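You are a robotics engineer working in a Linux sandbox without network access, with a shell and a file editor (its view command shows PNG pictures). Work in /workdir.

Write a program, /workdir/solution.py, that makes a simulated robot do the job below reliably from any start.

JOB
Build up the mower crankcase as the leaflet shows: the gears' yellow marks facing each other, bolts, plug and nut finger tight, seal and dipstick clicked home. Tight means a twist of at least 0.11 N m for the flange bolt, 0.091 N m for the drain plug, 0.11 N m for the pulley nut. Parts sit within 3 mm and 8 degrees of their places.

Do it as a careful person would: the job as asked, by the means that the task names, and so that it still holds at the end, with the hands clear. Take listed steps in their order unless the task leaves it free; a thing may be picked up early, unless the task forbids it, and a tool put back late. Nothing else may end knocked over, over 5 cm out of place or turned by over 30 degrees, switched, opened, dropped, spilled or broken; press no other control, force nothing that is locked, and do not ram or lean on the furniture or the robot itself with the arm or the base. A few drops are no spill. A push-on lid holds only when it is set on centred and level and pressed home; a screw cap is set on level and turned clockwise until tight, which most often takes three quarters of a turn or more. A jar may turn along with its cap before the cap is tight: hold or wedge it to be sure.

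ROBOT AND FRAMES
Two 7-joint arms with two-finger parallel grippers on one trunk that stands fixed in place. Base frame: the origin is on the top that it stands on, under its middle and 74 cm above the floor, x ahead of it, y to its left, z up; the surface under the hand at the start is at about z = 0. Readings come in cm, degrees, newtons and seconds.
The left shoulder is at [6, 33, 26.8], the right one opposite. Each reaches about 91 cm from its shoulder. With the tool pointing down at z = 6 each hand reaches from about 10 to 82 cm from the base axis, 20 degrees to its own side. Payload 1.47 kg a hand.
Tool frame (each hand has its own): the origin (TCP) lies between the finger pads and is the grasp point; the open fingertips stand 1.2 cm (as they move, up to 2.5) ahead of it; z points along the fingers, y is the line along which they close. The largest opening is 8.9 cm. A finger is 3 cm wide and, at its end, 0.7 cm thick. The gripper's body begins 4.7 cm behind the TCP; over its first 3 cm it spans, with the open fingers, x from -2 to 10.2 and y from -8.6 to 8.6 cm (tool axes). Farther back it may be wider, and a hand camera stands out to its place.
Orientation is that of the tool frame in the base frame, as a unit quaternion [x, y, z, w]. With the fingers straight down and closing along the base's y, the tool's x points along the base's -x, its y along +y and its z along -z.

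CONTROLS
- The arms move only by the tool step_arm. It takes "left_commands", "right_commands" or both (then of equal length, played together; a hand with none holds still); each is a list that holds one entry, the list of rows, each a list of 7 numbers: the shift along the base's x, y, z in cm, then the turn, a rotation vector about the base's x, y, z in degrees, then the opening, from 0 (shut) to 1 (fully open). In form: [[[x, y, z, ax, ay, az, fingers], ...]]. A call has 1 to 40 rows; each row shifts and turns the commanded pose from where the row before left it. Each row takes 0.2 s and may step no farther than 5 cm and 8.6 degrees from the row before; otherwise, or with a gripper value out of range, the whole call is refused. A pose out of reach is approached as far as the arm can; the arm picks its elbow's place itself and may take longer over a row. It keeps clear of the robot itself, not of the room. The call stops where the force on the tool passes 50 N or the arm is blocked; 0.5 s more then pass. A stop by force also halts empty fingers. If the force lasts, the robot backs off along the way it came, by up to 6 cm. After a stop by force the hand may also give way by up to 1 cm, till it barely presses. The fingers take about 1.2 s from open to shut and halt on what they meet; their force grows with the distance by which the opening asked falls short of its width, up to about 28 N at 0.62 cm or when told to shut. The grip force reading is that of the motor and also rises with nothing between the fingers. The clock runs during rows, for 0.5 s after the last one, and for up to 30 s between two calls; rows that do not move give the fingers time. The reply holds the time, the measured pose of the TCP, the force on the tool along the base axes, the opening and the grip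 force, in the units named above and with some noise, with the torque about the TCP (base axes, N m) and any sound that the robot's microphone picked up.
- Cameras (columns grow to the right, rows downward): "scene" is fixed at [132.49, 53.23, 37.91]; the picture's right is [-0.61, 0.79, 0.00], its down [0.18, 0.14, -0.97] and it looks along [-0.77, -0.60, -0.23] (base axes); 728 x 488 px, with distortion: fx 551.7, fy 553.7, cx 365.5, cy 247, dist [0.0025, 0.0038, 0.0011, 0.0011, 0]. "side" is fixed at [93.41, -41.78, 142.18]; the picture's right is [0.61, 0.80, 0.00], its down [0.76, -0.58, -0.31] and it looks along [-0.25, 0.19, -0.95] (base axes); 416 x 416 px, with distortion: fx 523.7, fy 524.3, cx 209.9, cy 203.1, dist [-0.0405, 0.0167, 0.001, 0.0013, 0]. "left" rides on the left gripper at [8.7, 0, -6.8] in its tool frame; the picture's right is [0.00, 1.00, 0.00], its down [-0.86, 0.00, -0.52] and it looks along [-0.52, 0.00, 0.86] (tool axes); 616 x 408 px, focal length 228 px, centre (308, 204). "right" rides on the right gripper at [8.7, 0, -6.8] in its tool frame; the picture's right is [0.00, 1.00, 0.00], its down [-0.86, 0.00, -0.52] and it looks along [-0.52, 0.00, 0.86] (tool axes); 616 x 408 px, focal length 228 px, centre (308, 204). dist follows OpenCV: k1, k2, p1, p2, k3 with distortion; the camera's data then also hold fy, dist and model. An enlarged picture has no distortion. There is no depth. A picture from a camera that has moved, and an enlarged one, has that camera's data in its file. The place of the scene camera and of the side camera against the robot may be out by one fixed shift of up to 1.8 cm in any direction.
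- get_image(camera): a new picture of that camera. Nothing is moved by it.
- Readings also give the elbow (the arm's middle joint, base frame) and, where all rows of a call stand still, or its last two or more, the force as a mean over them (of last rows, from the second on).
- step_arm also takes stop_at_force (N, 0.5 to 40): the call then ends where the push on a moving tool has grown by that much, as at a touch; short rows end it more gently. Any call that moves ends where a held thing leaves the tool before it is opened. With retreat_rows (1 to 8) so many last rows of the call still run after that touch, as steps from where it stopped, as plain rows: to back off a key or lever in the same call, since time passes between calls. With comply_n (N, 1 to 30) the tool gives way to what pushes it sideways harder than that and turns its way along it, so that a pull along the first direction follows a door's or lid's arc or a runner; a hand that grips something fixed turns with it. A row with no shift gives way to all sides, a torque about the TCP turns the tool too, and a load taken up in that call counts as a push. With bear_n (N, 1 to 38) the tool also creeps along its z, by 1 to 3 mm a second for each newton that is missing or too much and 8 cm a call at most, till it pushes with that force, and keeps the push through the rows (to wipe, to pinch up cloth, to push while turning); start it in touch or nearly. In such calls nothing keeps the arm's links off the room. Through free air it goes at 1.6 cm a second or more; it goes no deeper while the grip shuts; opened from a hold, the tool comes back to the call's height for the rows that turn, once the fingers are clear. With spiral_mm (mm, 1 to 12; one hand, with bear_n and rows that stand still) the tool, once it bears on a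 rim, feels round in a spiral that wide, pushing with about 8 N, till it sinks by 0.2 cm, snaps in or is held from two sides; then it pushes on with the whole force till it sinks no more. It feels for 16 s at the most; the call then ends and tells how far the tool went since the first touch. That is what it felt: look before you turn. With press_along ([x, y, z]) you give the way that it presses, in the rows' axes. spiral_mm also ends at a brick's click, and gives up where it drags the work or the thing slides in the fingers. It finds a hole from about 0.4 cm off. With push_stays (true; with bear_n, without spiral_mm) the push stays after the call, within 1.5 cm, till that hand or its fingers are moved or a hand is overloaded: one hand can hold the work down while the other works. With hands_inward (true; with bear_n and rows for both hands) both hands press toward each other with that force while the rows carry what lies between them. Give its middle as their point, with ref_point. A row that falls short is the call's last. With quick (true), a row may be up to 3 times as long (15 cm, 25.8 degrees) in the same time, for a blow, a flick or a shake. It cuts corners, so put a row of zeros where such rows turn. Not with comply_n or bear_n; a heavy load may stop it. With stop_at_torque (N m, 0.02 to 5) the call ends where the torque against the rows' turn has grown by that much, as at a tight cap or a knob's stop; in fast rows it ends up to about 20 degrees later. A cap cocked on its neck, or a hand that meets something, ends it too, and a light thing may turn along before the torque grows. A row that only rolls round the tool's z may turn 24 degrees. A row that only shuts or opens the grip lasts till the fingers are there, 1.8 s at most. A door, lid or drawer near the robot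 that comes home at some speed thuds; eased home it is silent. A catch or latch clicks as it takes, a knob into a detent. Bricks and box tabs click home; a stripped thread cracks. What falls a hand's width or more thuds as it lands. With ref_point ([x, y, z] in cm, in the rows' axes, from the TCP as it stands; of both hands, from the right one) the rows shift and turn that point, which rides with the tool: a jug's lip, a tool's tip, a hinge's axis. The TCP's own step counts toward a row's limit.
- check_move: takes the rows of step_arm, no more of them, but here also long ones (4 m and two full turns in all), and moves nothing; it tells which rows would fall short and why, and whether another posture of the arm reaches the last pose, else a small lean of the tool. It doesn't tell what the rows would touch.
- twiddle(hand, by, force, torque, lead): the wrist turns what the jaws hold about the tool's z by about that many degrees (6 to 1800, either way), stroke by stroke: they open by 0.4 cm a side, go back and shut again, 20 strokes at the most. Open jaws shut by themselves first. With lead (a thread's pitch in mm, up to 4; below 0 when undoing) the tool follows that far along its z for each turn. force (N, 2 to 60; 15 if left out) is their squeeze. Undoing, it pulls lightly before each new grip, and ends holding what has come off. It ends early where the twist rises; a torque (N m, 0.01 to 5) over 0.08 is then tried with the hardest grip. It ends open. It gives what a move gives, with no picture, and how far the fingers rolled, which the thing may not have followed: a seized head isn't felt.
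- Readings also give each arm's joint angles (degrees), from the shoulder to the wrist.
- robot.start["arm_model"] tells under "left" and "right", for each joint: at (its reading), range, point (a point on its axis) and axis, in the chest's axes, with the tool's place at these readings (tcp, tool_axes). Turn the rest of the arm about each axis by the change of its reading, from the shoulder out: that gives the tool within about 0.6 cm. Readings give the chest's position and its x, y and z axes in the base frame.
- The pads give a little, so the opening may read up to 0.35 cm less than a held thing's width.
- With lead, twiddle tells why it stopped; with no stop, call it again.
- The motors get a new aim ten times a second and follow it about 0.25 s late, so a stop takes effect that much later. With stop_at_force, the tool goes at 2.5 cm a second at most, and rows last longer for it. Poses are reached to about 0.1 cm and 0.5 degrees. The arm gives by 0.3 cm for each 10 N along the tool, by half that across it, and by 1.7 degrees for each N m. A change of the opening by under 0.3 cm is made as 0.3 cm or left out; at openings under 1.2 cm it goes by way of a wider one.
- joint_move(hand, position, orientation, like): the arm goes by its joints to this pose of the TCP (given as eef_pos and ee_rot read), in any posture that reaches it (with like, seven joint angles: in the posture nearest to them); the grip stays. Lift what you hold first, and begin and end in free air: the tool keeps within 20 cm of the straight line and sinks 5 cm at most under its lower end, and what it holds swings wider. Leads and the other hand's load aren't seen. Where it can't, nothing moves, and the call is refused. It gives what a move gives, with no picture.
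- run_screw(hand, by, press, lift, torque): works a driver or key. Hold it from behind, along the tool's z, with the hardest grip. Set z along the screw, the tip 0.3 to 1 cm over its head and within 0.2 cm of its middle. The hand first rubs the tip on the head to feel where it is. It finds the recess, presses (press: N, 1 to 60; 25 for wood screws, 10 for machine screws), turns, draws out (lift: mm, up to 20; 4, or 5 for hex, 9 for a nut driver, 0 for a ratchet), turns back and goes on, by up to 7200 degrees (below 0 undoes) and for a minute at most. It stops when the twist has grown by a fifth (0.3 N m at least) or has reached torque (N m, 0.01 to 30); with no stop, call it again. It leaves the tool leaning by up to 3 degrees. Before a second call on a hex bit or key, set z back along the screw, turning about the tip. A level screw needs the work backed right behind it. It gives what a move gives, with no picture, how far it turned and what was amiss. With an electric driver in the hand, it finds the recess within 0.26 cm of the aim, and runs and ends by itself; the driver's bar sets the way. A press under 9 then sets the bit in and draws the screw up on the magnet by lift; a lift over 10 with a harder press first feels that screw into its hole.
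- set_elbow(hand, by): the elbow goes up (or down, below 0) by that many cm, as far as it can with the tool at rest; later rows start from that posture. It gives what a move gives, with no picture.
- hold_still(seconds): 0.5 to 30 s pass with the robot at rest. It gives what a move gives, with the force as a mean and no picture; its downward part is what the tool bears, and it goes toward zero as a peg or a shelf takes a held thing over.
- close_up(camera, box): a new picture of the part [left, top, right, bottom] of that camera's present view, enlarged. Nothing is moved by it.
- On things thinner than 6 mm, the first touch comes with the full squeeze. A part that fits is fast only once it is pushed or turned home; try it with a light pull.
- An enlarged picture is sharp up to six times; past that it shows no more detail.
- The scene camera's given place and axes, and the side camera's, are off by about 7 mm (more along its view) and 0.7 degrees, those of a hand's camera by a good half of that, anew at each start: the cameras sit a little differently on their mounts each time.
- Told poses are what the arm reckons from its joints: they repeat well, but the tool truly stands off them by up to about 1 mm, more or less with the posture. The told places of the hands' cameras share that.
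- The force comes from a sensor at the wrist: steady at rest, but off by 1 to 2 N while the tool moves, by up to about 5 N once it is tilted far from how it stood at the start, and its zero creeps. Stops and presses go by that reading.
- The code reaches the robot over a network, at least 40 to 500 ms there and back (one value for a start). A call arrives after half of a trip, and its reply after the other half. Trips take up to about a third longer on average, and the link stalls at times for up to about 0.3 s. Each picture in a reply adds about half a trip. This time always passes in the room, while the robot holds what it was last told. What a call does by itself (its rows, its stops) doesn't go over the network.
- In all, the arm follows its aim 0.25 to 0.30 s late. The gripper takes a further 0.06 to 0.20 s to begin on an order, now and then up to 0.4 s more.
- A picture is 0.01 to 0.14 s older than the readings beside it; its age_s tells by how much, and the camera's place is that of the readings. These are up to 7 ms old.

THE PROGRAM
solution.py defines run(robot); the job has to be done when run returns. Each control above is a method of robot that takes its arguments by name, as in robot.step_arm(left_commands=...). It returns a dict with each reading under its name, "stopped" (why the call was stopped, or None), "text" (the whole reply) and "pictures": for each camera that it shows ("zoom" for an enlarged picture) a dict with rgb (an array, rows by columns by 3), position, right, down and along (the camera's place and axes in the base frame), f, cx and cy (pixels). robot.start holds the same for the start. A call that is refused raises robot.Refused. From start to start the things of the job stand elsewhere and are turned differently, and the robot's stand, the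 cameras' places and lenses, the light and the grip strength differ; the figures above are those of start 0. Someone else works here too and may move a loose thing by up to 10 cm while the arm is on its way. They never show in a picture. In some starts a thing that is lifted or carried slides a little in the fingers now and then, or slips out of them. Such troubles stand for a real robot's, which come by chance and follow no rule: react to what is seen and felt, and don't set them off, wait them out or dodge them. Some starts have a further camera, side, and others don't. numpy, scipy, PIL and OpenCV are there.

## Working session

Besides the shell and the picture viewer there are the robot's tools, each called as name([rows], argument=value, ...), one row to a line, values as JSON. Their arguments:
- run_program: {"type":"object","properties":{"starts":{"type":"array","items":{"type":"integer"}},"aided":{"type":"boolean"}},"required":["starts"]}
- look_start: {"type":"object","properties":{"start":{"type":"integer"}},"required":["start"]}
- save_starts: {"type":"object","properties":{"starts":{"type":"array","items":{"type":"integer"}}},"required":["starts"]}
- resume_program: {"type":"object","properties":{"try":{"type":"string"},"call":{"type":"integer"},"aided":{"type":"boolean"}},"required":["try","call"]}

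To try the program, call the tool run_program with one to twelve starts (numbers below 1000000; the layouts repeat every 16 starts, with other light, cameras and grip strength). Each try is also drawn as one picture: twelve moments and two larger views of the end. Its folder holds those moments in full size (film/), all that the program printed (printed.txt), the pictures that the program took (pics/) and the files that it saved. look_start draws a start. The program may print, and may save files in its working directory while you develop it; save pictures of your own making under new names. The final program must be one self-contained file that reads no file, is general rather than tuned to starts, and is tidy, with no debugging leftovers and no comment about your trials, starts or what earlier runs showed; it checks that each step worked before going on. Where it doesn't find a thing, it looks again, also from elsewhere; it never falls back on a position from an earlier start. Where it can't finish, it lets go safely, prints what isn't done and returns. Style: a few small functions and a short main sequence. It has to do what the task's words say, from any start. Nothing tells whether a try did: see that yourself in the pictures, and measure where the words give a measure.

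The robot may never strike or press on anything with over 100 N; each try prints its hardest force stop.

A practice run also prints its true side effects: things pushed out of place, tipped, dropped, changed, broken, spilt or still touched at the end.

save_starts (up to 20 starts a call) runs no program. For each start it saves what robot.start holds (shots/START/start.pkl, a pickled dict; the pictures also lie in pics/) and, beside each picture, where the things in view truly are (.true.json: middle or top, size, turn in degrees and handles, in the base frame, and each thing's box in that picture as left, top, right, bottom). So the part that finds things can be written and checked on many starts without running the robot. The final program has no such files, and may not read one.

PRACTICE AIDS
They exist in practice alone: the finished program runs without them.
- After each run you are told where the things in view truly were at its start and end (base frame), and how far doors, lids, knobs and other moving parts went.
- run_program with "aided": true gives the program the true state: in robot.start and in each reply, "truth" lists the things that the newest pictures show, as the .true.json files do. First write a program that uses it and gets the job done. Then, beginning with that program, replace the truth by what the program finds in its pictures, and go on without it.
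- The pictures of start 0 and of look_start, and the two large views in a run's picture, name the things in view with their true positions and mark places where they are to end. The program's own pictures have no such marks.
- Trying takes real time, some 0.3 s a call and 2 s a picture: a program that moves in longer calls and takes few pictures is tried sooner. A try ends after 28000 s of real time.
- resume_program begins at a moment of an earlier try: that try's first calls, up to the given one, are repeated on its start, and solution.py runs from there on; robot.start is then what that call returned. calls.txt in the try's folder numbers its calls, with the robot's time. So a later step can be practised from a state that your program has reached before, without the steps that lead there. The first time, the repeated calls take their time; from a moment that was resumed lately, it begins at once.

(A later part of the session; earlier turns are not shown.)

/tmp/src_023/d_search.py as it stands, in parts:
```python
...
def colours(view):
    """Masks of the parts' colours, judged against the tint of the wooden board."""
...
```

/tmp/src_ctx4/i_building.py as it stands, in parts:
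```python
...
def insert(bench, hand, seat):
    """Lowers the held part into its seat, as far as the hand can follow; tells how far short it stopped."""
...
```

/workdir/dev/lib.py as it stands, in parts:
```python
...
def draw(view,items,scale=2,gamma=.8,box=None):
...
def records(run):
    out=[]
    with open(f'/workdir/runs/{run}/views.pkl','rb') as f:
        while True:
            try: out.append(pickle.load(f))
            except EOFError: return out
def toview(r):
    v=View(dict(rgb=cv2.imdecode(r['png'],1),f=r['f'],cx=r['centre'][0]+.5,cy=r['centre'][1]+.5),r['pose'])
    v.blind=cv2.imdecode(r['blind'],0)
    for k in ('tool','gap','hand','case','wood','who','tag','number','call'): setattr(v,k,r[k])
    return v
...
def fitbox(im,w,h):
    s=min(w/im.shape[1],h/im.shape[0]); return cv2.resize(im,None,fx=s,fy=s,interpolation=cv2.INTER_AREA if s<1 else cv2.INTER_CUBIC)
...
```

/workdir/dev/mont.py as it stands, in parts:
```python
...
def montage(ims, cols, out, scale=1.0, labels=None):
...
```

```bash
cd /workdir && python3 dev/log.py 023_start44 13 -w330 | tail -n +70 | grep -v "> None" | cut -c1-330; grep -n "SURVEY" runs/023_start44/out.txt | cut -c1-1200; python3 dev/log.py 023_start44 10 11 12 -w200 | grep "inspect\|STEP\|FAIL"; cat dev/lib.py; cat dev/t_inv.py
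```

```text
 SURVEY governor[0,0] governor[0,0] governor[0,0] pulley[6,25] seal[10,42] pulley w[5,33] drain pl[18,26] dipstick[9,15] bolt?[7,7] bolt?[-8,-8] bolt?[17,38] bolt?[8,-2] bolt?[-8,6] bolt?[9,4] bolt?[-6,26] bolt?[-13,23] bolt?[17,9] bolt?[-7,28] bolt?[-9,23] bolt?[-8,24] bolt?[11,-2] bolt?[-9,-20] bolt?[-12,-17] bolt?[-12,24] bol
 FALLEN bolt None
 inspect bolt? [66.59 47.75 0. 0. 0. 0.] -> ('nut', ([66.73, 47.87, 0.04, 0. , 96.51, 119.35]), (0.64))
 SURVEY governor[0,0] governor[0,0] governor[0,0] pulley[6,25] seal[10,42] dipstick[9,15] drain pl[18,26] pulley w[5,33] bolt?[-7,8] bolt?[-22,3] bolt?[8,9] bolt?[17,38] bolt?[-8,6] bolt?[-10,17] bolt?[8,-2] bolt?[-7,23] bolt?[8,-15] bolt?[-8,21] bolt?[-8,-14] bolt?[-7,17] bolt?[-14,16] bolt?[17,8] bolt?[-14,-14] bolt?[-12,-16] 
 FALLEN bolt None
FAIL the bolt is nowhere to be seen; trying again
 FALLEN bolt None
 SURVEY governor[0,0] governor[0,0] governor[0,0] pulley[6,25] pulley w[5,33] seal[10,42] drain pl[18,26] dipstick[9,15] bolt?[17,38] bolt?[-8,-8] bolt?[-8,5] bolt?[11,-2] bolt?[9,4] bolt?[11,4] bolt?[-9,29] bolt?[-9,23] bolt?[-12,30] bolt?[-13,23] bolt?[-10,27] bolt?[17,9] bolt?[-6,30] bolt?[-9,-20] bolt?[-6,23] bolt?[-9,40] bo
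 inspect bolt? [66.63 47.81 0. 0. 0. 0.] -> ('nut', ([66.72, 47.86, 0.02, 0. , -110.83, 58.49]), (0.64))
 SURVEY governor[0,0] governor[0,0] governor[0,0] pulley[6,25] seal[10,42] pulley w[5,33] drain pl[18,26] dipstick[9,15] bolt?[7,7] bolt?[-8,-8] bolt?[17,38] bolt?[-8,6] bolt?[2,28] bolt?[9,4] bolt?[8,-2] bolt?[-12,-17] bolt?[-6,26] bolt?[-7,28] bolt?[-13,23] bolt?[-9,-20] bolt?[17,9] bolt?[-9,23] bolt?[3,22] bolt?[-8,24] bolt?[
 FALLEN bolt None
 inspect bolt? [66.6 47.74 0. 0. 0. 0.] -> ('nut', ([66.73, 47.88, -0. , 0.76, -70.8 , -1.28]), (0.65))
 SURVEY governor[0,0] governor[0,0] governor[0,0] pulley[6,25] seal[10,42] dipstick[9,15] drain pl[18,26] pulley w[5,33] bolt?[-7,7] bolt?[-22,2] bolt?[-8,6] bolt?[17,38] bolt?[-14,23] bolt?[-11,17] bolt?[-15,18] bolt?[8,-15] bolt?[-9,23] bolt?[-8,-14] bolt?[-14,-14] bolt?[-12,-16] bolt?[17,8] bolt?[2,26] bolt?[-9,38] bolt?[-10,
 FALLEN bolt None
 inspect bolt? [66.54 47.71 0. 0. 0. 0.] -> ('nut', ([66.81, 47.89, 0.06, 3.38, -160.89, -121.28]), (0.65))
 SURVEY governor[0,0] governor[0,0] governor[0,0] pulley[6,25] pulley w[5,33] seal[10,42] drain pl[18,26] dipstick[9,15] bolt?[7,6] bolt?[-3,-11] bolt?[17,38] bolt?[-7,-7] bolt?[11,-2] bolt?[9,4] bolt?[-7,28] bolt?[11,4] bolt?[-8,5] bolt?[-7,25] bolt?[17,9] bolt?[-9,23] bolt?[-9,-20] bolt?[-13,24] bolt?[-9,29] bolt?[-12,30] bolt
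 FALLEN bolt None
FAIL the bolt is nowhere to be seen; trying again
 inspect bolt? [66.7 47.83 0. 0. 0. 0.] -> ('nut', ([66.74, 47.86, 0.06, 0. , -104.65, -1.58]), (0.65))
 inspect bolt? [66.18 18.75 0. 0. 0. 0.] -> ('bolt', ([64.87, 18.99, 1.58, 105.32, -7.13, 86.05]), (0.38))
 pick bolt left tool [68.23 18.57 2.57 180. 136.57 -7.13] in part [-0.38 1.81 3. 74.68 -78.1 101.9] width 1.78 opening 3.18 cost 0.81 j [13. 47. 0. 83. -0. 50. 6.]
 LAY DOWN bolt
 detour [[16.9, 8.8, 5.1], [9.0, -17.0, 6.2], [-2.5, -17.0, 4.2]]
 #2621 t=5037 l [10]  feel<lay_down p=[45.35 -7.06 3.55] f=[-1.1 0.6 0.9] g=1.75 j=[44. 32. 2. -134.] w=8792 row 10 (left): TOUCH
 inspect bolt [48.79 -7.1 2.64 105.33 179.37 -87.46] -> ('bolt', ([49.19, -7.38, 1.34, 78. , -179.14, -96.84]), (0.46))
 pick bolt right tool [48.59 -7.39 3.63 177. -179.14 0.86] in part [-1.15 1.78 1.07 99. -56.96 123.04] width 0.76 opening 2.16 cost 0.52 j [31. 24. 0. 120. 2. 39. 28.]
 detour [[5.0, -15.7, 19.6], [-9.0, -13.0, 16.0], [-9.0, 8.5, 16.0], [-5.1, 8.5, 14.0]]
 LOWER from [44.39 18.35 11.59 0.34 129.13 29.67] to 9.5
 #2668 t=5114 l [13] {'stop_at_force': 5} feel<sink p=[44.43 18.48 14.95] f=[-0.4 0.3 -2.4] g=1.23 j=[22. -5. -2. -9.] w=8923 row 12 (left): TOUCH
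 LOWERED True [44.43 18.51 9.48 0.58 -168.91 28.77]
 #2670 t=5177 l twiddle {'by': 1800, 'force': 15, 'torque': 0.18, 'lead': 1.25} screw_in<leave p=[44.43 18.47 14.77] f=[-1.1 0.6 0.1] g=1.89 j=[19. -5. 2. -150.] w=9359 fingers rolled: 1040.0 strokes: 7
 #2671 t=5237 l twiddle {'by': 1800, 'force': 15, 'torque': 0.18, 'lead': 1.25} screw_in<leave p=[44.42 18.49 14.5] f=[-1.5 0.6 0.] g=1.89 j=[18. -5. 2. -151.] w=9762 fingers rolled: 900.0 strokes: 6
 #2672 t=5262 l twiddle {'by': 1800, 'force': 15, 'torque': 0.18, 'lead': 1.25} screw_in<leave p=[44.4 18.47 14.51] f=[-1.3 0.6 -0.2] g=1.89 j=[14. -5. 6. -74.] w=9959 fingers rolled: 132.0 strokes: 3 stopped: the twist at the wrist rose to the torque asked for
 EXAMINE bolt (([0.01, 0.05, 0.04, 0.49, 124.79, 28.41]), 0.7, 'misfit', 0.19, True)
80: SURVEY cover[-10,29] gasket[-8,-28] pulley[6,25] seal[10,41] pulley w[5,33] camshaft[10,-25] governor[12,-39] governor[12,-16] thrust w[5,-16] drain pl[18,26] dipstick[9,15] crank ge[14,-32] bearing[5,-38] bolt?[7,7] bolt?[17,-21] bolt?[-7,-8] bolt?[17,-11] bolt?[12,-1] bolt?[-8,6] bolt?[16,8] bolt?[2,27] bolt?[8,-2] bolt?[11,9] bolt?[3,40] bolt?[9,4] bolt?[17,38] bolt?[11,20] bolt?[13,10] bolt?[3,22] bolt?[11,4] bolt?[-3,14] bolt?[-12,-17] bolt?[11,27] bolt?[-1,40] bolt?[11,37] bolt?[-9,41] bolt?[-3,40]
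519: SURVEY cover[-10,29] gasket[-8,-28] pulley[6,25] seal[10,42] governor[12,-39] thrust w[5,-17] governor[3,-30] dipstick[9,15] drain pl[18,26] bearing[4,-38] bolt?[7,9] bolt?[7,-2] bolt?[17,-21] bolt?[-22,3] bolt?[17,-11] bolt?[11,-1] bolt?[-8,6] bolt?[-3,14] bolt?[8,3] bolt?[16,8] bolt?[11,10] bolt?[8,-15] bolt?[-8,-14] bolt?[-13,-15] bolt?[2,26] bolt?[3,21] bolt?[17,38] bolt?[-22,10] bolt?[9,4] bolt?[-16,-14] bolt?[5,20] bolt?[3,40] bolt?[0,26] bolt?[-2,40] bolt?[2,35] bolt?[9,39] bolt?[-21,13]
793: SURVEY governor[0,0] cover[-10,29] gasket[-8,-28] pulley[6,25] pulley w[5,33] seal[10,42] governor[12,-39] thrust w[5,-17] governor[3,-30] drain pl[18,26] dipstick[9,15] bearing[5,-38] bolt?[17,-21] bolt?[17,-11] bolt?[-8,5] bolt?[12,-1] bolt?[8,-2] bolt?[11,10] bolt?[16,8] bolt?[9,4] bolt?[11,4] bolt?[17,38] bolt?[2,28] bolt?[13,10] bolt?[-3,14] bolt?[10,20] bolt?[7,40] bolt?[-9,40] bolt?[-3,40]
1043: SURVEY governor[0,0] governor[0,0] cover[-10,29] gasket[-8,-27] pulley[6,25] seal[10,42] pulley w[5,33] governor[12,-39] thrust w[5,-17] drain pl[18,26] governor[2,-29] dipstick[9,15] bearing[5,-38] bolt?[7,7] bolt?[17,-21] bolt?[-8,-7] bolt?[17,-11] bolt?[11,-1] bolt?[8,-2] bolt?[-8,6] bolt?[16,8] bolt?[9,4] bolt?[11,10] bolt?[-20,-17] bolt?[13,10] bolt?[11,4] bolt?[17,38] bolt?[2,27] bolt?[-3,14] bolt?[-12,-17] bolt?[11,20] bolt?[3,22] bolt?[-19,11] bolt?[3,40] bolt?[7,39] bolt?[9,39] bolt?[-9,41] bolt?[-3,40]
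1268: SURVEY governor[0,0] governor[0,0] governor[0,0] cover[-10,29] gasket[-8,-27] pulley[6,25] seal[10,42] governor[12,-39] thrust w[5,-16] governor[3,-29] dipstick[9,15] drain pl[18,26] bearing[5,-38] bolt?[7,9] bolt?[8,-2] bolt?[17,-21] bolt?[-22,3] bolt?[17,-11] bolt?[8,4] bolt?[11,-1] bolt?[-8,6] bolt?[-3,14] bolt?[12,10] bolt?[17,8] bolt?[8,-15] bolt?[-8,-14] bolt?[2,26] bolt?[-13,-15] bolt?[3,21] bolt?[-22,10] bolt?[17,38] bolt?[9,4] bolt?[-16,-14] bolt?[5,21] bolt?[3,40] bolt?[0,26] bolt?[-2,40] bolt?[-10,16] bolt?[2,35] bolt?[-21,14]
2593: SURVEY governor[0,0] governor[0,0] governor[0,0] pulley[6,25] pulley w[5,33] seal[10,42] drain pl[18,26] dipstick[9,15] bolt?[17,38] bolt?[-8,-8] bolt?[-7,5] bolt?[11,-2] bolt?[9,4] bolt?[-7,28] bolt?[-6,26] bolt?[11,4] bolt?[17,9] bolt?[-8,24] bolt?[-9,-20] bolt?[2,28] bolt?[-13,23] bolt?[-9,29] bolt?[-9,40] bolt?[10,20] bolt?[-3,40] bolt?[-9,38] bolt?[18,9] bolt?[-11,41] bolt?[7,40] bolt?[-4,38]
2768: SURVEY governor[0,0] governor[0,0] governor[0,0] pulley[6,25] seal[10,42] pulley w[5,33] drain pl[18,26] dipstick[9,15] bolt?[7,7] bolt?[-7,-7] bolt?[17,38] bolt?[8,3] bolt?[8,-2] bolt?[-8,6] bolt?[-6,26] bolt?[-13,23] bolt?[-7,28] bolt?[17,9] bolt?[-12,-17] bolt?[-9,-20] bolt?[9,4] bolt?[-8,24] bolt?[11,-2] bolt?[-12,24] bolt?[-10,27] bolt?[-9,29] bolt?[-10,19] bolt?[-6,23] bolt?[2,27] bolt?[-9,40] bolt?[-9,38] bolt?[10,20] bolt?[3,22] bolt?[-11,40] bolt?[-3,40] bolt?[3,40] bolt?[7,39] bolt?[9,39]
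2943: SURVEY governor[0,0] governor[0,0] governor[0,0] pulley[6,25] seal[10,42] dipstick[9,15] drain pl[18,26] pulley w[5,33] bolt?[-7,8] bolt?[8,9] bolt?[-22,3] bolt?[-8,5] bolt?[17,38] bolt?[-14,23] bolt?[-10,17] bolt?[-15,18] bolt?[-9,23] bolt?[-10,39] bolt?[8,-15] bolt?[-8,-14] bolt?[-6,25] bolt?[17,9] bolt?[-14,-14] bolt?[-12,-16] bolt?[-9,34] bolt?[-10,-20] bolt?[-22,10] bolt?[2,26] bolt?[8,4] bolt?[3,21] bolt?[-12,34] bolt?[-4,38] bolt?[-3,40] bolt?[3,40] bolt?[5,20] bolt?[18,9] bolt?[0,26] bolt?[7,39] bolt?[7,35] bolt?[2,35]
3096: SURVEY governor[0,0] governor[0,0] governor[0,0] pulley[6,25] pulley w[5,33] seal[10,42] drain pl[18,26] dipstick[9,15] bolt?[-4,-11] bolt?[17,38] bolt?[-7,5] bolt?[-8,-8] bolt?[11,-2] bolt?[9,4] bolt?[11,4] bolt?[-9,23] bolt?[-9,29] bolt?[-13,24] bolt?[-12,30] bolt?[-10,27] bolt?[-6,30] bolt?[17,9] bolt?[-9,-20] bolt?[3,28] bolt?[7,40] bolt?[11,20] bolt?[3,41] bolt?[-9,40] bolt?[-3,40] bolt?[-9,38] bolt?[-4,38]
3267: SURVEY governor[0,0] governor[0,0] governor[0,0] pulley[6,25] seal[10,42] pulley w[5,33] drain pl[18,26] dipstick[9,15] bolt?[7,7] bolt?[-8,-8] bolt?[17,38] bolt?[8,-2] bolt?[-8,6] bolt?[9,4] bolt?[-6,26] bolt?[-13,23] bolt?[17,9] bolt?[-7,28] bolt?[-9,23] bolt?[-8,24] bolt?[11,-2] bolt?[-9,-20] bolt?[-12,-17] bolt?[-12,24] bolt?[-12,30] bolt?[-10,27] bolt?[-10,19] bolt?[-9,29] bolt?[2,27] bolt?[-9,40] bolt?[-9,38] bolt?[10,20] bolt?[3,22] bolt?[-11,40] bolt?[-3,40] bolt?[3,40] bolt?[7,39] bolt?[9,39]
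3437: SURVEY governor[0,0] governor[0,0] governor[0,0] pulley[6,25] seal[10,42] dipstick[9,15] drain pl[18,26] pulley w[5,33] bolt?[-7,8] bolt?[-22,3] bolt?[8,9] bolt?[17,38] bolt?[-8,6] bolt?[-10,17] bolt?[8,-2] bolt?[-7,23] bolt?[8,-15] bolt?[-8,21] bolt?[-8,-14] bolt?[-7,17] bolt?[-14,16] bolt?[17,8] bolt?[-14,-14] bolt?[-12,-16] bolt?[-10,26] bolt?[-10,-20] bolt?[-9,38] bolt?[-9,40] bolt?[8,4] bolt?[-22,10] bolt?[-11,40] bolt?[2,26] bolt?[3,21] bolt?[3,40] bolt?[5,21] bolt?[7,39] bolt?[0,26] bolt?[-2,40] bolt?[3,38] bolt?[7,35] bolt?[2,35]
3489: SURVEY governor[0,0] governor[0,0] governor[0,0] pulley[6,25] pulley w[5,33] seal[10,42] drain pl[18,26] dipstick[9,15] bolt?[17,38] bolt?[-8,-8] bolt?[-8,5] bolt?[11,-2] bolt?[9,4] bolt?[11,4] bolt?[-9,29] bolt?[-9,23] bolt?[-12,30] bolt?[-13,23] bolt?[-10,27] bolt?[17,9] bolt?[-6,30] bolt?[-9,-20] bolt?[-6,23] bolt?[-9,40] bolt?[18,9] bolt?[3,28] bolt?[-3,40] bolt?[-9,38] bolt?[11,20] bolt?[-11,41] bolt?[7,40] bolt?[-4,38]
3651: SURVEY governor[0,0] governor[0,0] governor[0,0] pulley[6,25] seal[10,42] pulley w[5,33] drain pl[18,26] dipstick[9,15] bolt?[7,7] bolt?[-8,-8] bolt?[17,38] bolt?[-8,6] bolt?[2,28] bolt?[9,4] bolt?[8,-2] bolt?[-12,-17] bolt?[-6,26] bolt?[-7,28] bolt?[-13,23] bolt?[-9,-20] bolt?[17,9] bolt?[-9,23] bolt?[3,22] bolt?[-8,24] bolt?[11,20] bolt?[11,-2] bolt?[-10,27] bolt?[-10,19] bolt?[-9,29] bolt?[-10,17] bolt?[-6,23] bolt?[11,28] bolt?[-9,40] bolt?[-9,38] bolt?[0,27] bolt?[-11,40] bolt?[-3,40] bolt?[7,39] bolt?[3,40] bolt?[9,39]
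3833: SURVEY governor[0,0] governor[0,0] governor[0,0] pulley[6,25] seal[10,42] dipstick[9,15] drain pl[18,26] pulley w[5,33] bolt?[-7,7] bolt?[-22,2] bolt?[-8,6] bolt?[17,38] bolt?[-14,23] bolt?[-11,17] bolt?[-15,18] bolt?[8,-15] bolt?[-9,23] bolt?[-8,-14] bolt?[-14,-14] bolt?[-12,-16] bolt?[17,8] bolt?[2,26] bolt?[-9,38] bolt?[-10,-20] bolt?[-9,40] bolt?[3,21] bolt?[-22,10] bolt?[-11,40] bolt?[0,26] bolt?[3,40] bolt?[5,21] bolt?[-2,27] bolt?[10,20] bolt?[7,39] bolt?[-2,40] bolt?[8,4] bolt?[7,35] bolt?[2,35]
3991: SURVEY governor[0,0] governor[0,0] governor[0,0] pulley[6,25] pulley w[5,33] seal[10,42] drain pl[18,26] dipstick[9,15] bolt?[7,6] bolt?[-3,-11] bolt?[17,38] bolt?[-7,-7] bolt?[11,-2] bolt?[9,4] bolt?[-7,28] bolt?[11,4] bolt?[-8,5] bolt?[-7,25] bolt?[17,9] bolt?[-9,23] bolt?[-9,-20] bolt?[-13,24] bolt?[-9,29] bolt?[-12,30] bolt?[-6,23] bolt?[-9,39] bolt?[3,28] bolt?[3,26] bolt?[-3,40] bolt?[10,20] bolt?[-11,40] bolt?[7,40]
STEP 10 bolt call 1182 t 2270.0
 inspect bolt [58.35 8.09 1.44 79.71 15.16 93.57] -> ('bolt', ([58.38, 8.06, 1.29, 77.92, 15.05, 91.55]), (0.49))
 inspect bolt [48.53 -7.04 1.24 53.06 -179.61 -122.29] -> ('bolt', ([48.75, -7.01, 1.35, 78.42, 179.74, -103.05]), (0.46))
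STEP 11 bolt call 1272 t 2556.3
 inspect bolt? [57.27 13.67 0. 0. 0. 0.] -> None
 inspect bolt? [41.82 15.6 0. 0. 0. 0.] -> None
 inspect bolt? [46.3 23.78 0. 0. 0. 0.] -> ('bolt', ([48.94, 23.73, 1.35, 78.29, -179.42, -87.02]), (0.44))
STEP 12 bolt call 1347 t 2809.3
 inspect bolt? [61.14 19.6 0. 0. 0. 0.] -> ('bolt', ([63.67, 20.36, 1.39, 78.29, -164.41, -104.64]), (0.45))
 inspect bolt [48.9 -7.04 1.92 90.52 179.75 -88.71] -> ('bolt', ([49.04, -7.04, 1.31, 78.34, -179.53, -119.51]), (0.47))
"""dev: loads src/*.py into one namespace and adds drawing helpers"""
import glob, os, sys, pickle, json, time
from util import *
for _f in sorted(glob.glob('/workdir/src/[a-y]_*.py')):
    exec(compile(open(_f).read(), _f, 'exec'))
def told(p):
    R=np.array([p['right'],p['down'],p['along']]).T
    u,_,v=np.linalg.svd(R)
    return frame(p['position'],u@v)
def draw(view,items,scale=2,gamma=.8,box=None):
    im=cv2.resize((255*(view.rgb[...,::-1]/255.)**gamma).astype('u1'),None,fx=scale,fy=scale,interpolation=cv2.INTER_CUBIC)
    for k,(shape,pose) in enumerate(items):
        pts,px,n=view.trace(shape,pose)
        if not len(px): continue
        c=view.contrast(px[:,None],n)[:,0]
        for p,cc in zip(px,c):
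            cv2.circle(im,tuple(np.int32(((p+.5)*scale-.5)*8)),8,(0,255,0) if cc>.35 else (0,0,255),-1,cv2.LINE_AA,3)
    if box is not None:
        x0,y0,x1,y1=[int(max(b,0)*scale) for b in box]; im=im[y0:y1,x0:x1]
    return im
def show(pose): return np.r_[pose[:3,3],tilt(pose),heading(pose[:3,2]),heading(pose[:3,0])].round(3)
def crisp(shape,pose,views):
    c=[]
    for v in views:
        pts,px,n=v.trace(shape,pose)
        if len(px): c.append(v.contrast(px[:,None],n)[:,0]**2)
    return np.concatenate(c).mean() if c else 0
def refine(make,g,cases,spread,keys=None,span=.06,rounds=2,n=7,searches=0):
    """cases: list of [views,pose]; scans each dimension"""
    for it in range(rounds):
        S=make(g)
        for c in cases: c[1]=fit(S,c[1],c[0],spread,searches=searches)[0]
        for k in keys or g:
            vals=g[k]+np.linspace(-span,span,n)
            sc=np.array([np.mean([crisp(S,T,v) for v,T in cases]) for S in (make({**g,k:x}) for x in vals)])
            i=int(np.argmax(sc)); x=vals[i]
            if 0<i<n-1: x+=(vals[1]-vals[0])*.5*(sc[i+1]-sc[i-1])/(2*sc[i]-sc[i-1]-sc[i+1]+1e-12)
            g[k]=round(float(x),3)
        span*=.6
    return g
def truth(st):
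    T={}
    for f in glob.glob(f'/workdir/shots/{st}/pics/*.true.json'):
        for t in json.load(open(f))['things']: T[(t['name'],tuple(t['centre']))]=t
    return list(T.values())
def case_y(st): return [t for t in truth(st) if 'gasket' in t['name']][0]['centre'][1]+27.5
def calibrated(log,c,tags=('cal','case')):
    """views with calibrated poses; view.case is the case pose for that hand"""
    V=[]
    for p in log:
        tool=frame(p['pos'],p['R']); v=View(p,tool@CAMERA); v.tool=tool; v.tag=p['tag']; v.hand=p['hand']; V.append(v)
    for hand in ('left','right'):
        cal=[v for v in V if v.hand==hand and v.tag in tags]
        cal=[v for v in cal if fit(CASE,shift(49.5,c),[v],(.8,.8,.8,.5,.5,.5),searches=2)[1]>.6]
        if len(cal)>=2: m,K,e=calibrate([(v.tool,v) for v in cal],shift(49.5,c))
        else: m,K,e=CAMERA,shift(49.5,c),-1
        for v in V:
            if v.hand==hand: v.pose=v.tool@m; v.case=K; v.mount=m; v.err=e
    return V
def survey(st): return calibrated(pickle.load(open(f'/workdir/data/survey{st}.pkl','rb')),case_y(st))
def aspic(v): return dict(rgb=v.rgb,position=v.pose[:3,3],right=v.pose[:3,0],down=v.pose[:3,1],along=v.pose[:3,2],f=v.f,cx=v.centre[0],cy=v.centre[1])
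def circle_scan(cases,rs,zs):
    """cases: (view,pose of axis). mean contrast of circle (r,z)"""
    a=np.radians(np.arange(0,360,10.)); out=np.zeros((len(zs),len(rs)))
    R,Zz,A=np.meshgrid(rs,zs,a)
    P=np.stack([R*np.cos(A),R*np.sin(A),Zz],-1); T=np.stack([-np.sin(A),np.cos(A),0*A],-1)
    for v,pose in cases:
        px=v.project(carry(pose,P)); w=unit(v.project(carry(pose,P+.01*T))-px); n=(w[...,::-1]*[1,-1]).reshape(-1,2); px=px.reshape(-1,1,2)
        c=np.concatenate([v.contrast(px[i:i+30000],n[i:i+30000]) for i in range(0,len(px),30000)])
        out+=(c.reshape(A.shape)**2).mean(-1)
    return out/len(cases)
def peaks(sc,rs,zs,n=8,size=(9,5)):
    m=(sc>=ndimage.maximum_filter(sc,size)); ij=np.argwhere(m); ij=ij[np.argsort(-sc[m])][:n]
    return sorted([(round(zs[i],2),round(rs[j],2),round(sc[i,j],2)) for i,j in ij])
def records(run):
    out=[]
    with open(f'/workdir/runs/{run}/views.pkl','rb') as f:
        while True:
            try: out.append(pickle.load(f))
            except EOFError: return out
def toview(r):
    v=View(dict(rgb=cv2.imdecode(r['png'],1),f=r['f'],cx=r['centre'][0]+.5,cy=r['centre'][1]+.5),r['pose'])
    v.blind=cv2.imdecode(r['blind'],0)
    for k in ('tool','gap','hand','case','wood','who','tag','number','call'): setattr(v,k,r[k])
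    return v
def bgr(r): return cv2.imdecode(r['png'],1)[...,::-1]
def fitbox(im,w,h):
    s=min(w/im.shape[1],h/im.shape[0]); return cv2.resize(im,None,fx=s,fy=s,interpolation=cv2.INTER_AREA if s<1 else cv2.INTER_CUBIC)
class FakeRobot:
    def __init__(self,st): self.start=pickle.load(open(f'/workdir/shots/{st%16}/start.pkl','rb'))
    class Refused(Exception): pass
import sys; sys.path.insert(0,'/workdir/dev')
import os; os.environ['OMP_NUM_THREADS']=os.environ['OPENBLAS_NUM_THREADS']='1'
from lib import *
cv2.setNumThreads(1)
NAMES={'bearing':'crank bearing','dowel':'dowel pin','gasket':'case gasket','cover':'sump cover','bolt':'flange bolt','pulley':'drive pulley'}
def tiles(st):
    if isinstance(st,str):
        T=[toview(r) for r in records(st) if r['kind']=='view' and r['who'].startswith('survey')][:8]; K=T[0].case; st=int(st.split('start')[1])%16
    else:
        V=survey(st); T=[v for v in V if v.tag=='tile']; K=V[0].case
    board=carry(K,np.mgrid[-15:16,-40:41,1:2].reshape(3,-1).T)
    for h in ('left','right'):
        w=np.median(np.vstack([v.sample(tints(v),v.project(board[v.shows(board)])[None])[0] for v in T if v.hand==h]),0)
        for v in T:
            if v.hand==h: v.wood=w
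    return T,K,st
def one(name):
    T,K,st=tiles(name)
    t=time.process_time(); F=inventory(T,K,KIT); t=time.process_time()-t
    tr=truth(st); line=f'{name} {t:.0f}s '; ims=[]
    for p in dict.fromkeys(KIT):
        L=[f for f in F if f.part is p]
        g=[np.array(x['centre']) for x in tr if x['name']==NAMES.get(p.name,p.name)]
        s=''
        for f in L:
            ok=min([norm((f.middle-c)[:2]) for c in g],default=-1)
            s+=f' {f.score*100:.0f}'+('!' if ok>.8 and p is not BOLT else '')
        if len(L)<p.count and p not in SMALL: s+=' MISSING'
        line+=' '+''.join(w[:2] for w in p.name.split())+s+';'
        if p is BOLT:
            g=[np.array(x['centre']) for x in tr if x['name'] in('flange bolt','dowel pin')]
            line+=' miss:'+str([round(float(d),1) for d in (min(norm((f.middle-c)[:2]) for f in L) for c in g) if d>1.1])
        for k in range(p.count):
            if k>=len(L): ims.append(np.zeros((100,100,3),'u1')); continue
            pose=L[k].pose; c=L[k].middle
            v=min(T,key=lambda v:norm(v.project(c)-[308,204])); u,w=v.project(c); r=p.shape.size*9+8
            ims.append(cv2.resize(draw(v,[(p.shape,pose)],3,box=(u-r,w-r,u+r,w+r)),(100,100),interpolation=cv2.INTER_AREA))
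    if isinstance(name,int): pickle.dump([(f.part.name,f.pose,f.score) for f in F],open(f'/workdir/data/inv{st}.pkl','wb'))
    return line,ims
if __name__=='__main__':
    from multiprocessing import Pool
    sts=[int(a) if a.isdigit() else a for a in sys.argv[1:]] or range(16); ims=[]
    for line,im in Pool(2).imap(one,sts): print(line); ims+=im[2:]
    montage(ims,18,'/tmp/m.png')
```

```bash
cd /workdir && grep -n -B14 "inspect bolt? \[66.[0-9]* 1[78]" runs/023_start44/out.txt | grep "view\|inspect bolt? \[66.[0-9]* 1[78]" | cut -c1-150; grep -n "view.*survey" runs/023_start44/out.txt | sed -n '41,48p'; cat dev/views.py dev/t_loose.py dev/t_insp.py
```

```text
2436-  #1429 t=3080 l joint_move  swing<travel<bring<overview<memorise p=[48.39  5.23 25.81] f=[-1.3  1.   0.2] g=1.89 j=[ 36.   2.  -1. -37.] w=6906 
2437-  #1430 t=3083 l joint_move  swing<travel<bring<overview<memorise p=[41.57 10.02 30.02] f=[-0.8  1.2  0.6] g=1.89 j=[ 35. -20.   2.  40.] w=6908 
2440-  view 323 overview<memorise<install f=534
2445-  view 324 regard<inspect<inspect<find<fetch f=709
2449-  view 325 regard<inspect<inspect<find<fetch f=844
2450: inspect bolt? [66.53 17.73  0.    0.    0.    0.  ] -> None
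2683-  view 369 regard<inspect<inspect<find<fetch f=808
2687-  view 370 regard<inspect<inspect<find<fetch f=957
2692-  view 371 regard<inspect<inspect<find<fetch f=709
2696-  view 372 regard<inspect<inspect<find<fetch f=844
2697: inspect bolt? [66.22 18.77  0.    0.    0.    0.  ] -> None
2875-  view 405 regard<inspect<inspect<find<fetch f=844
2881-  view 406 regard<inspect<inspect<find<fetch f=704
2885-  view 407 regard<inspect<inspect<find<fetch f=844
2886: inspect bolt? [66.16 18.7   0.    0.    0.    0.  ] -> None
3362-  view 500 regard<inspect<inspect<find<fetch f=837
3368-  view 501 regard<inspect<inspect<find<fetch f=704
3372-  view 502 regard<inspect<inspect<find<fetch f=844
3373: inspect bolt? [66.17 18.8   0.    0.    0.    0.  ] -> None
3604-  view 548 regard<inspect<inspect<find<fetch f=844
3610-  view 549 regard<inspect<inspect<find<fetch f=709
3614-  view 550 regard<inspect<inspect<find<fetch f=844
3615: inspect bolt? [66.22 18.78  0.    0.    0.    0.  ] -> None
4111-  view 642 regard<inspect<inspect<find<fetch f=709
4115-  view 643 regard<inspect<inspect<find<fetch f=837
4120-  view 644 regard<inspect<inspect<find<fetch f=704
4124-  view 645 regard<inspect<inspect<find<fetch f=837
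4125: inspect bolt? [66.18 18.75  0.    0.    0.    0.  ] -> ('bolt', array([ 64.87,  18.99,   1.58, 105.32,  -7.13,  86.05]), np.float64(0.38))
2561:  view 346 survey<survey<find<fetch f=640
2565:  view 347 survey<survey<find<fetch f=640
2569:  view 348 survey<survey<find<fetch f=640
2573:  view 349 survey<survey<find<fetch f=645
2580:  view 350 survey<survey<find<fetch f=632
2584:  view 351 survey<survey<find<fetch f=632
2588:  view 352 survey<survey<find<fetch f=627
2592:  view 353 survey<survey<find<fetch f=632
import sys; sys.path.insert(0,'/workdir/dev')
from lib import *
# views.py cols width RUN:n,n,.. ...  (n with trailing '-' = no overlay)
PARTS={p.name:p.shape for p in KIT}; PARTS['case']=CASE
cols,w=int(sys.argv[1]),int(sys.argv[2]); ims=[]; labels=[]
for a in sys.argv[3:]:
    run,ns=a.split(':'); R=records(run)
    for n in ns.split(','):
        k=int(n.rstrip('-')); v=toview([r for r in R if r['kind']=='view' and r['number']==k][0])
        F=[r for r in R if r['kind']=='fit' and k in r['views']]
        items=[] if n.endswith('-') or not F else [(lambda f:(PARTS[f['name']],f['pose']))(max(F,key=lambda f:f['score']))]
        ims.append(fitbox(draw(v,items,2 if w>700 else 1),w,w)); labels.append(f'{run.split("start")[1]}:{k} {v.who.split("<")[0]}')
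montage(ims,cols,'/tmp/m.png',labels=labels)
"""replays the 009 close looks through Bench.inspect and saves the loose things for mock.py"""
import sys; sys.path.insert(0,'/workdir/dev')
import os; os.environ['OMP_NUM_THREADS']=os.environ['OPENBLAS_NUM_THREADS']='1'
from lib import *
import types
cv2.setNumThreads(1)
PARTS={p.name:p for p in KIT}
def one(st):
    R=records(f'009_start{st}'); b=Bench(FakeRobot(st)); b.loose=[Thing(PARTS[n],p,s) for n,p,s in [r for r in R if r['kind']=='loose'][0]['things']]
    for t in b.loose: t.vague=t.part in SMALL
    V=[r for r in R if r['kind']=='view' and r['tag']]; lines=[]
    for a,c in zip(V[::2],V[1::2]):
        th=[t for t in b.loose if np.allclose(t.pose,a['tag'][1])]
        if not th: continue
        views=[toview(a),toview(c)]; b.case=K=views[0].case; b.regard=lambda *x:(types.SimpleNamespace(case=K),views)
        b.inspect(th[0])
    for t in sorted(b.loose,key=lambda t:KIT.index(t.part)):
        if t.part in SMALL or 3<tilt(t.pose) or t.score<.45: lines.append(f'{st} {t.part.name[:9]:9}{"?"*t.vague} {t.score:.2f} {show(inv(b.case)@t.pose).round(1)[:5]} low {t.points[:,2].min():.2f}')
    lines.append(f'{st} count {len(b.loose)} missing {[p.name for p in set(KIT) if sum(t.part is p for t in b.loose)!=p.count]}')
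    pickle.dump([(t.part.name,t.pose,t.score,t.vague) for t in b.loose],open(f'/workdir/data/loose{st%16}.pkl','wb'))
    return lines
if __name__=='__main__':
    from multiprocessing import Pool
    for lines in Pool(2).imap(one,map(int,sys.argv[1:])): print('\n'.join(lines))
import sys; sys.path.insert(0,'/workdir/dev')
import os; os.environ['OMP_NUM_THREADS']=os.environ['OPENBLAS_NUM_THREADS']='1'
from lib import *
cv2.setNumThreads(1)
PARTS={p.name:p for p in KIT}
def one(run):
    R=records(run); loose=[Thing(PARTS[n],p,s) for n,p,s in [r for r in R if r['kind']=='loose'][0]['things']]
    V=[r for r in R if r['kind']=='view' and r['tag']]
    lines=[]; ims=[]
    for a,b in zip(V[::2],V[1::2]):
        th=[t for t in loose if np.allclose(t.pose,a['tag'][1])][0]
        if ONLY and th.part.name not in ONLY: continue
        views=[toview(a),toview(b)]; K=views[0].case
        t=time.process_time()
        known=[o for o in loose if o is not th and o.part not in SMALL]
        kinds=SMALL if th.part in SMALL else [th.part]
        masks=free_colours(views[0],K,known)
        F=sorted([c for p in kinds for c in candidates(p,views,masks[p.colour],K) if norm((c.middle-th.middle)[:2])<2.5],key=lambda c:-c.score)
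        t=time.process_time()-t
        if F:
            f=F[0]; alt=[c for c in F if c.part is not f.part or abs(tilt(c.pose)-tilt(f.pose))>20 or norm(c.middle-f.middle)>.4]
            lines.append(f'{run[-2:]} {th.part.name[:9]:9} {th.score:.2f} -> {f.part.name[:9]:9} {f.score:.2f} m{match(f.part.shape,f.pose,views):.2f} {show(f.pose).round(2)} low {f.points[:,2].min():.2f} alt {alt[0].part.name[:5]+" %.2f"%alt[0].score if alt else ""} {t:.0f}s')
        else: lines.append(f'{run[-2:]} {th.part.name[:9]:9} {th.score:.2f} -> none')
        c=(F[0] if F else th).middle; pair=[]
        for v in views:
            u,w=v.project(c); r=(F[0] if F else th).part.shape.size*.45*v.f/norm(c-v.pose[:3,3])+15
            im=draw(v,[(F[0].part.shape,F[0].pose)] if F else [],1,box=(u-r,w-r,u+r,w+r))
            pair.append(cv2.resize(im,(120,120),interpolation=cv2.INTER_AREA) if im.size else np.zeros((120,120,3),'u1'))
        im=np.hstack(pair); cv2.putText(im,lines[-1][:2]+' '+(f'{F[0].part.name[:5]} {F[0].score:.2f}' if F else 'none'),(2,12),0,.45,(0,255,255),1); ims.append(im)
    return lines,ims
ONLY=sys.argv[1].split(',') if sys.argv[1]!='all' else []
if __name__=='__main__':
    from multiprocessing import Pool
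    ims=[]
    for lines,im in Pool(2).imap(one,[f'009_start{s}' for s in sys.argv[2:]]): print('\n'.join(lines)); ims+=im
    montage(ims,7,'/tmp/m.png')
```

```bash
cd /workdir && cat > /tmp/v1.py <<'E'
import sys; sys.path.insert(0,'/workdir/dev')
from lib import *
R=records('023_start44'); V={r['number']:r for r in R if r['kind']=='view'}
ims=[]
for n in (324,325,371,372,644,645,346,347,348,349,350,351):
    v=toview(V[n]); m=colours(v)['steel']
    im=draw(v,[],1); 
    cs=cv2.findContours(m.astype('u1'),cv2.RETR_LIST,cv2.CHAIN_APPROX_NONE)[0]
    if n not in (325,372,645): cv2.drawContours(im,cs,-1,(0,0,255),1)
    ims.append(fitbox(im,460,400))
montage(ims,4,'/tmp/m.png')
E
python3 /tmp/v1.py
```

```text
(no output)
```

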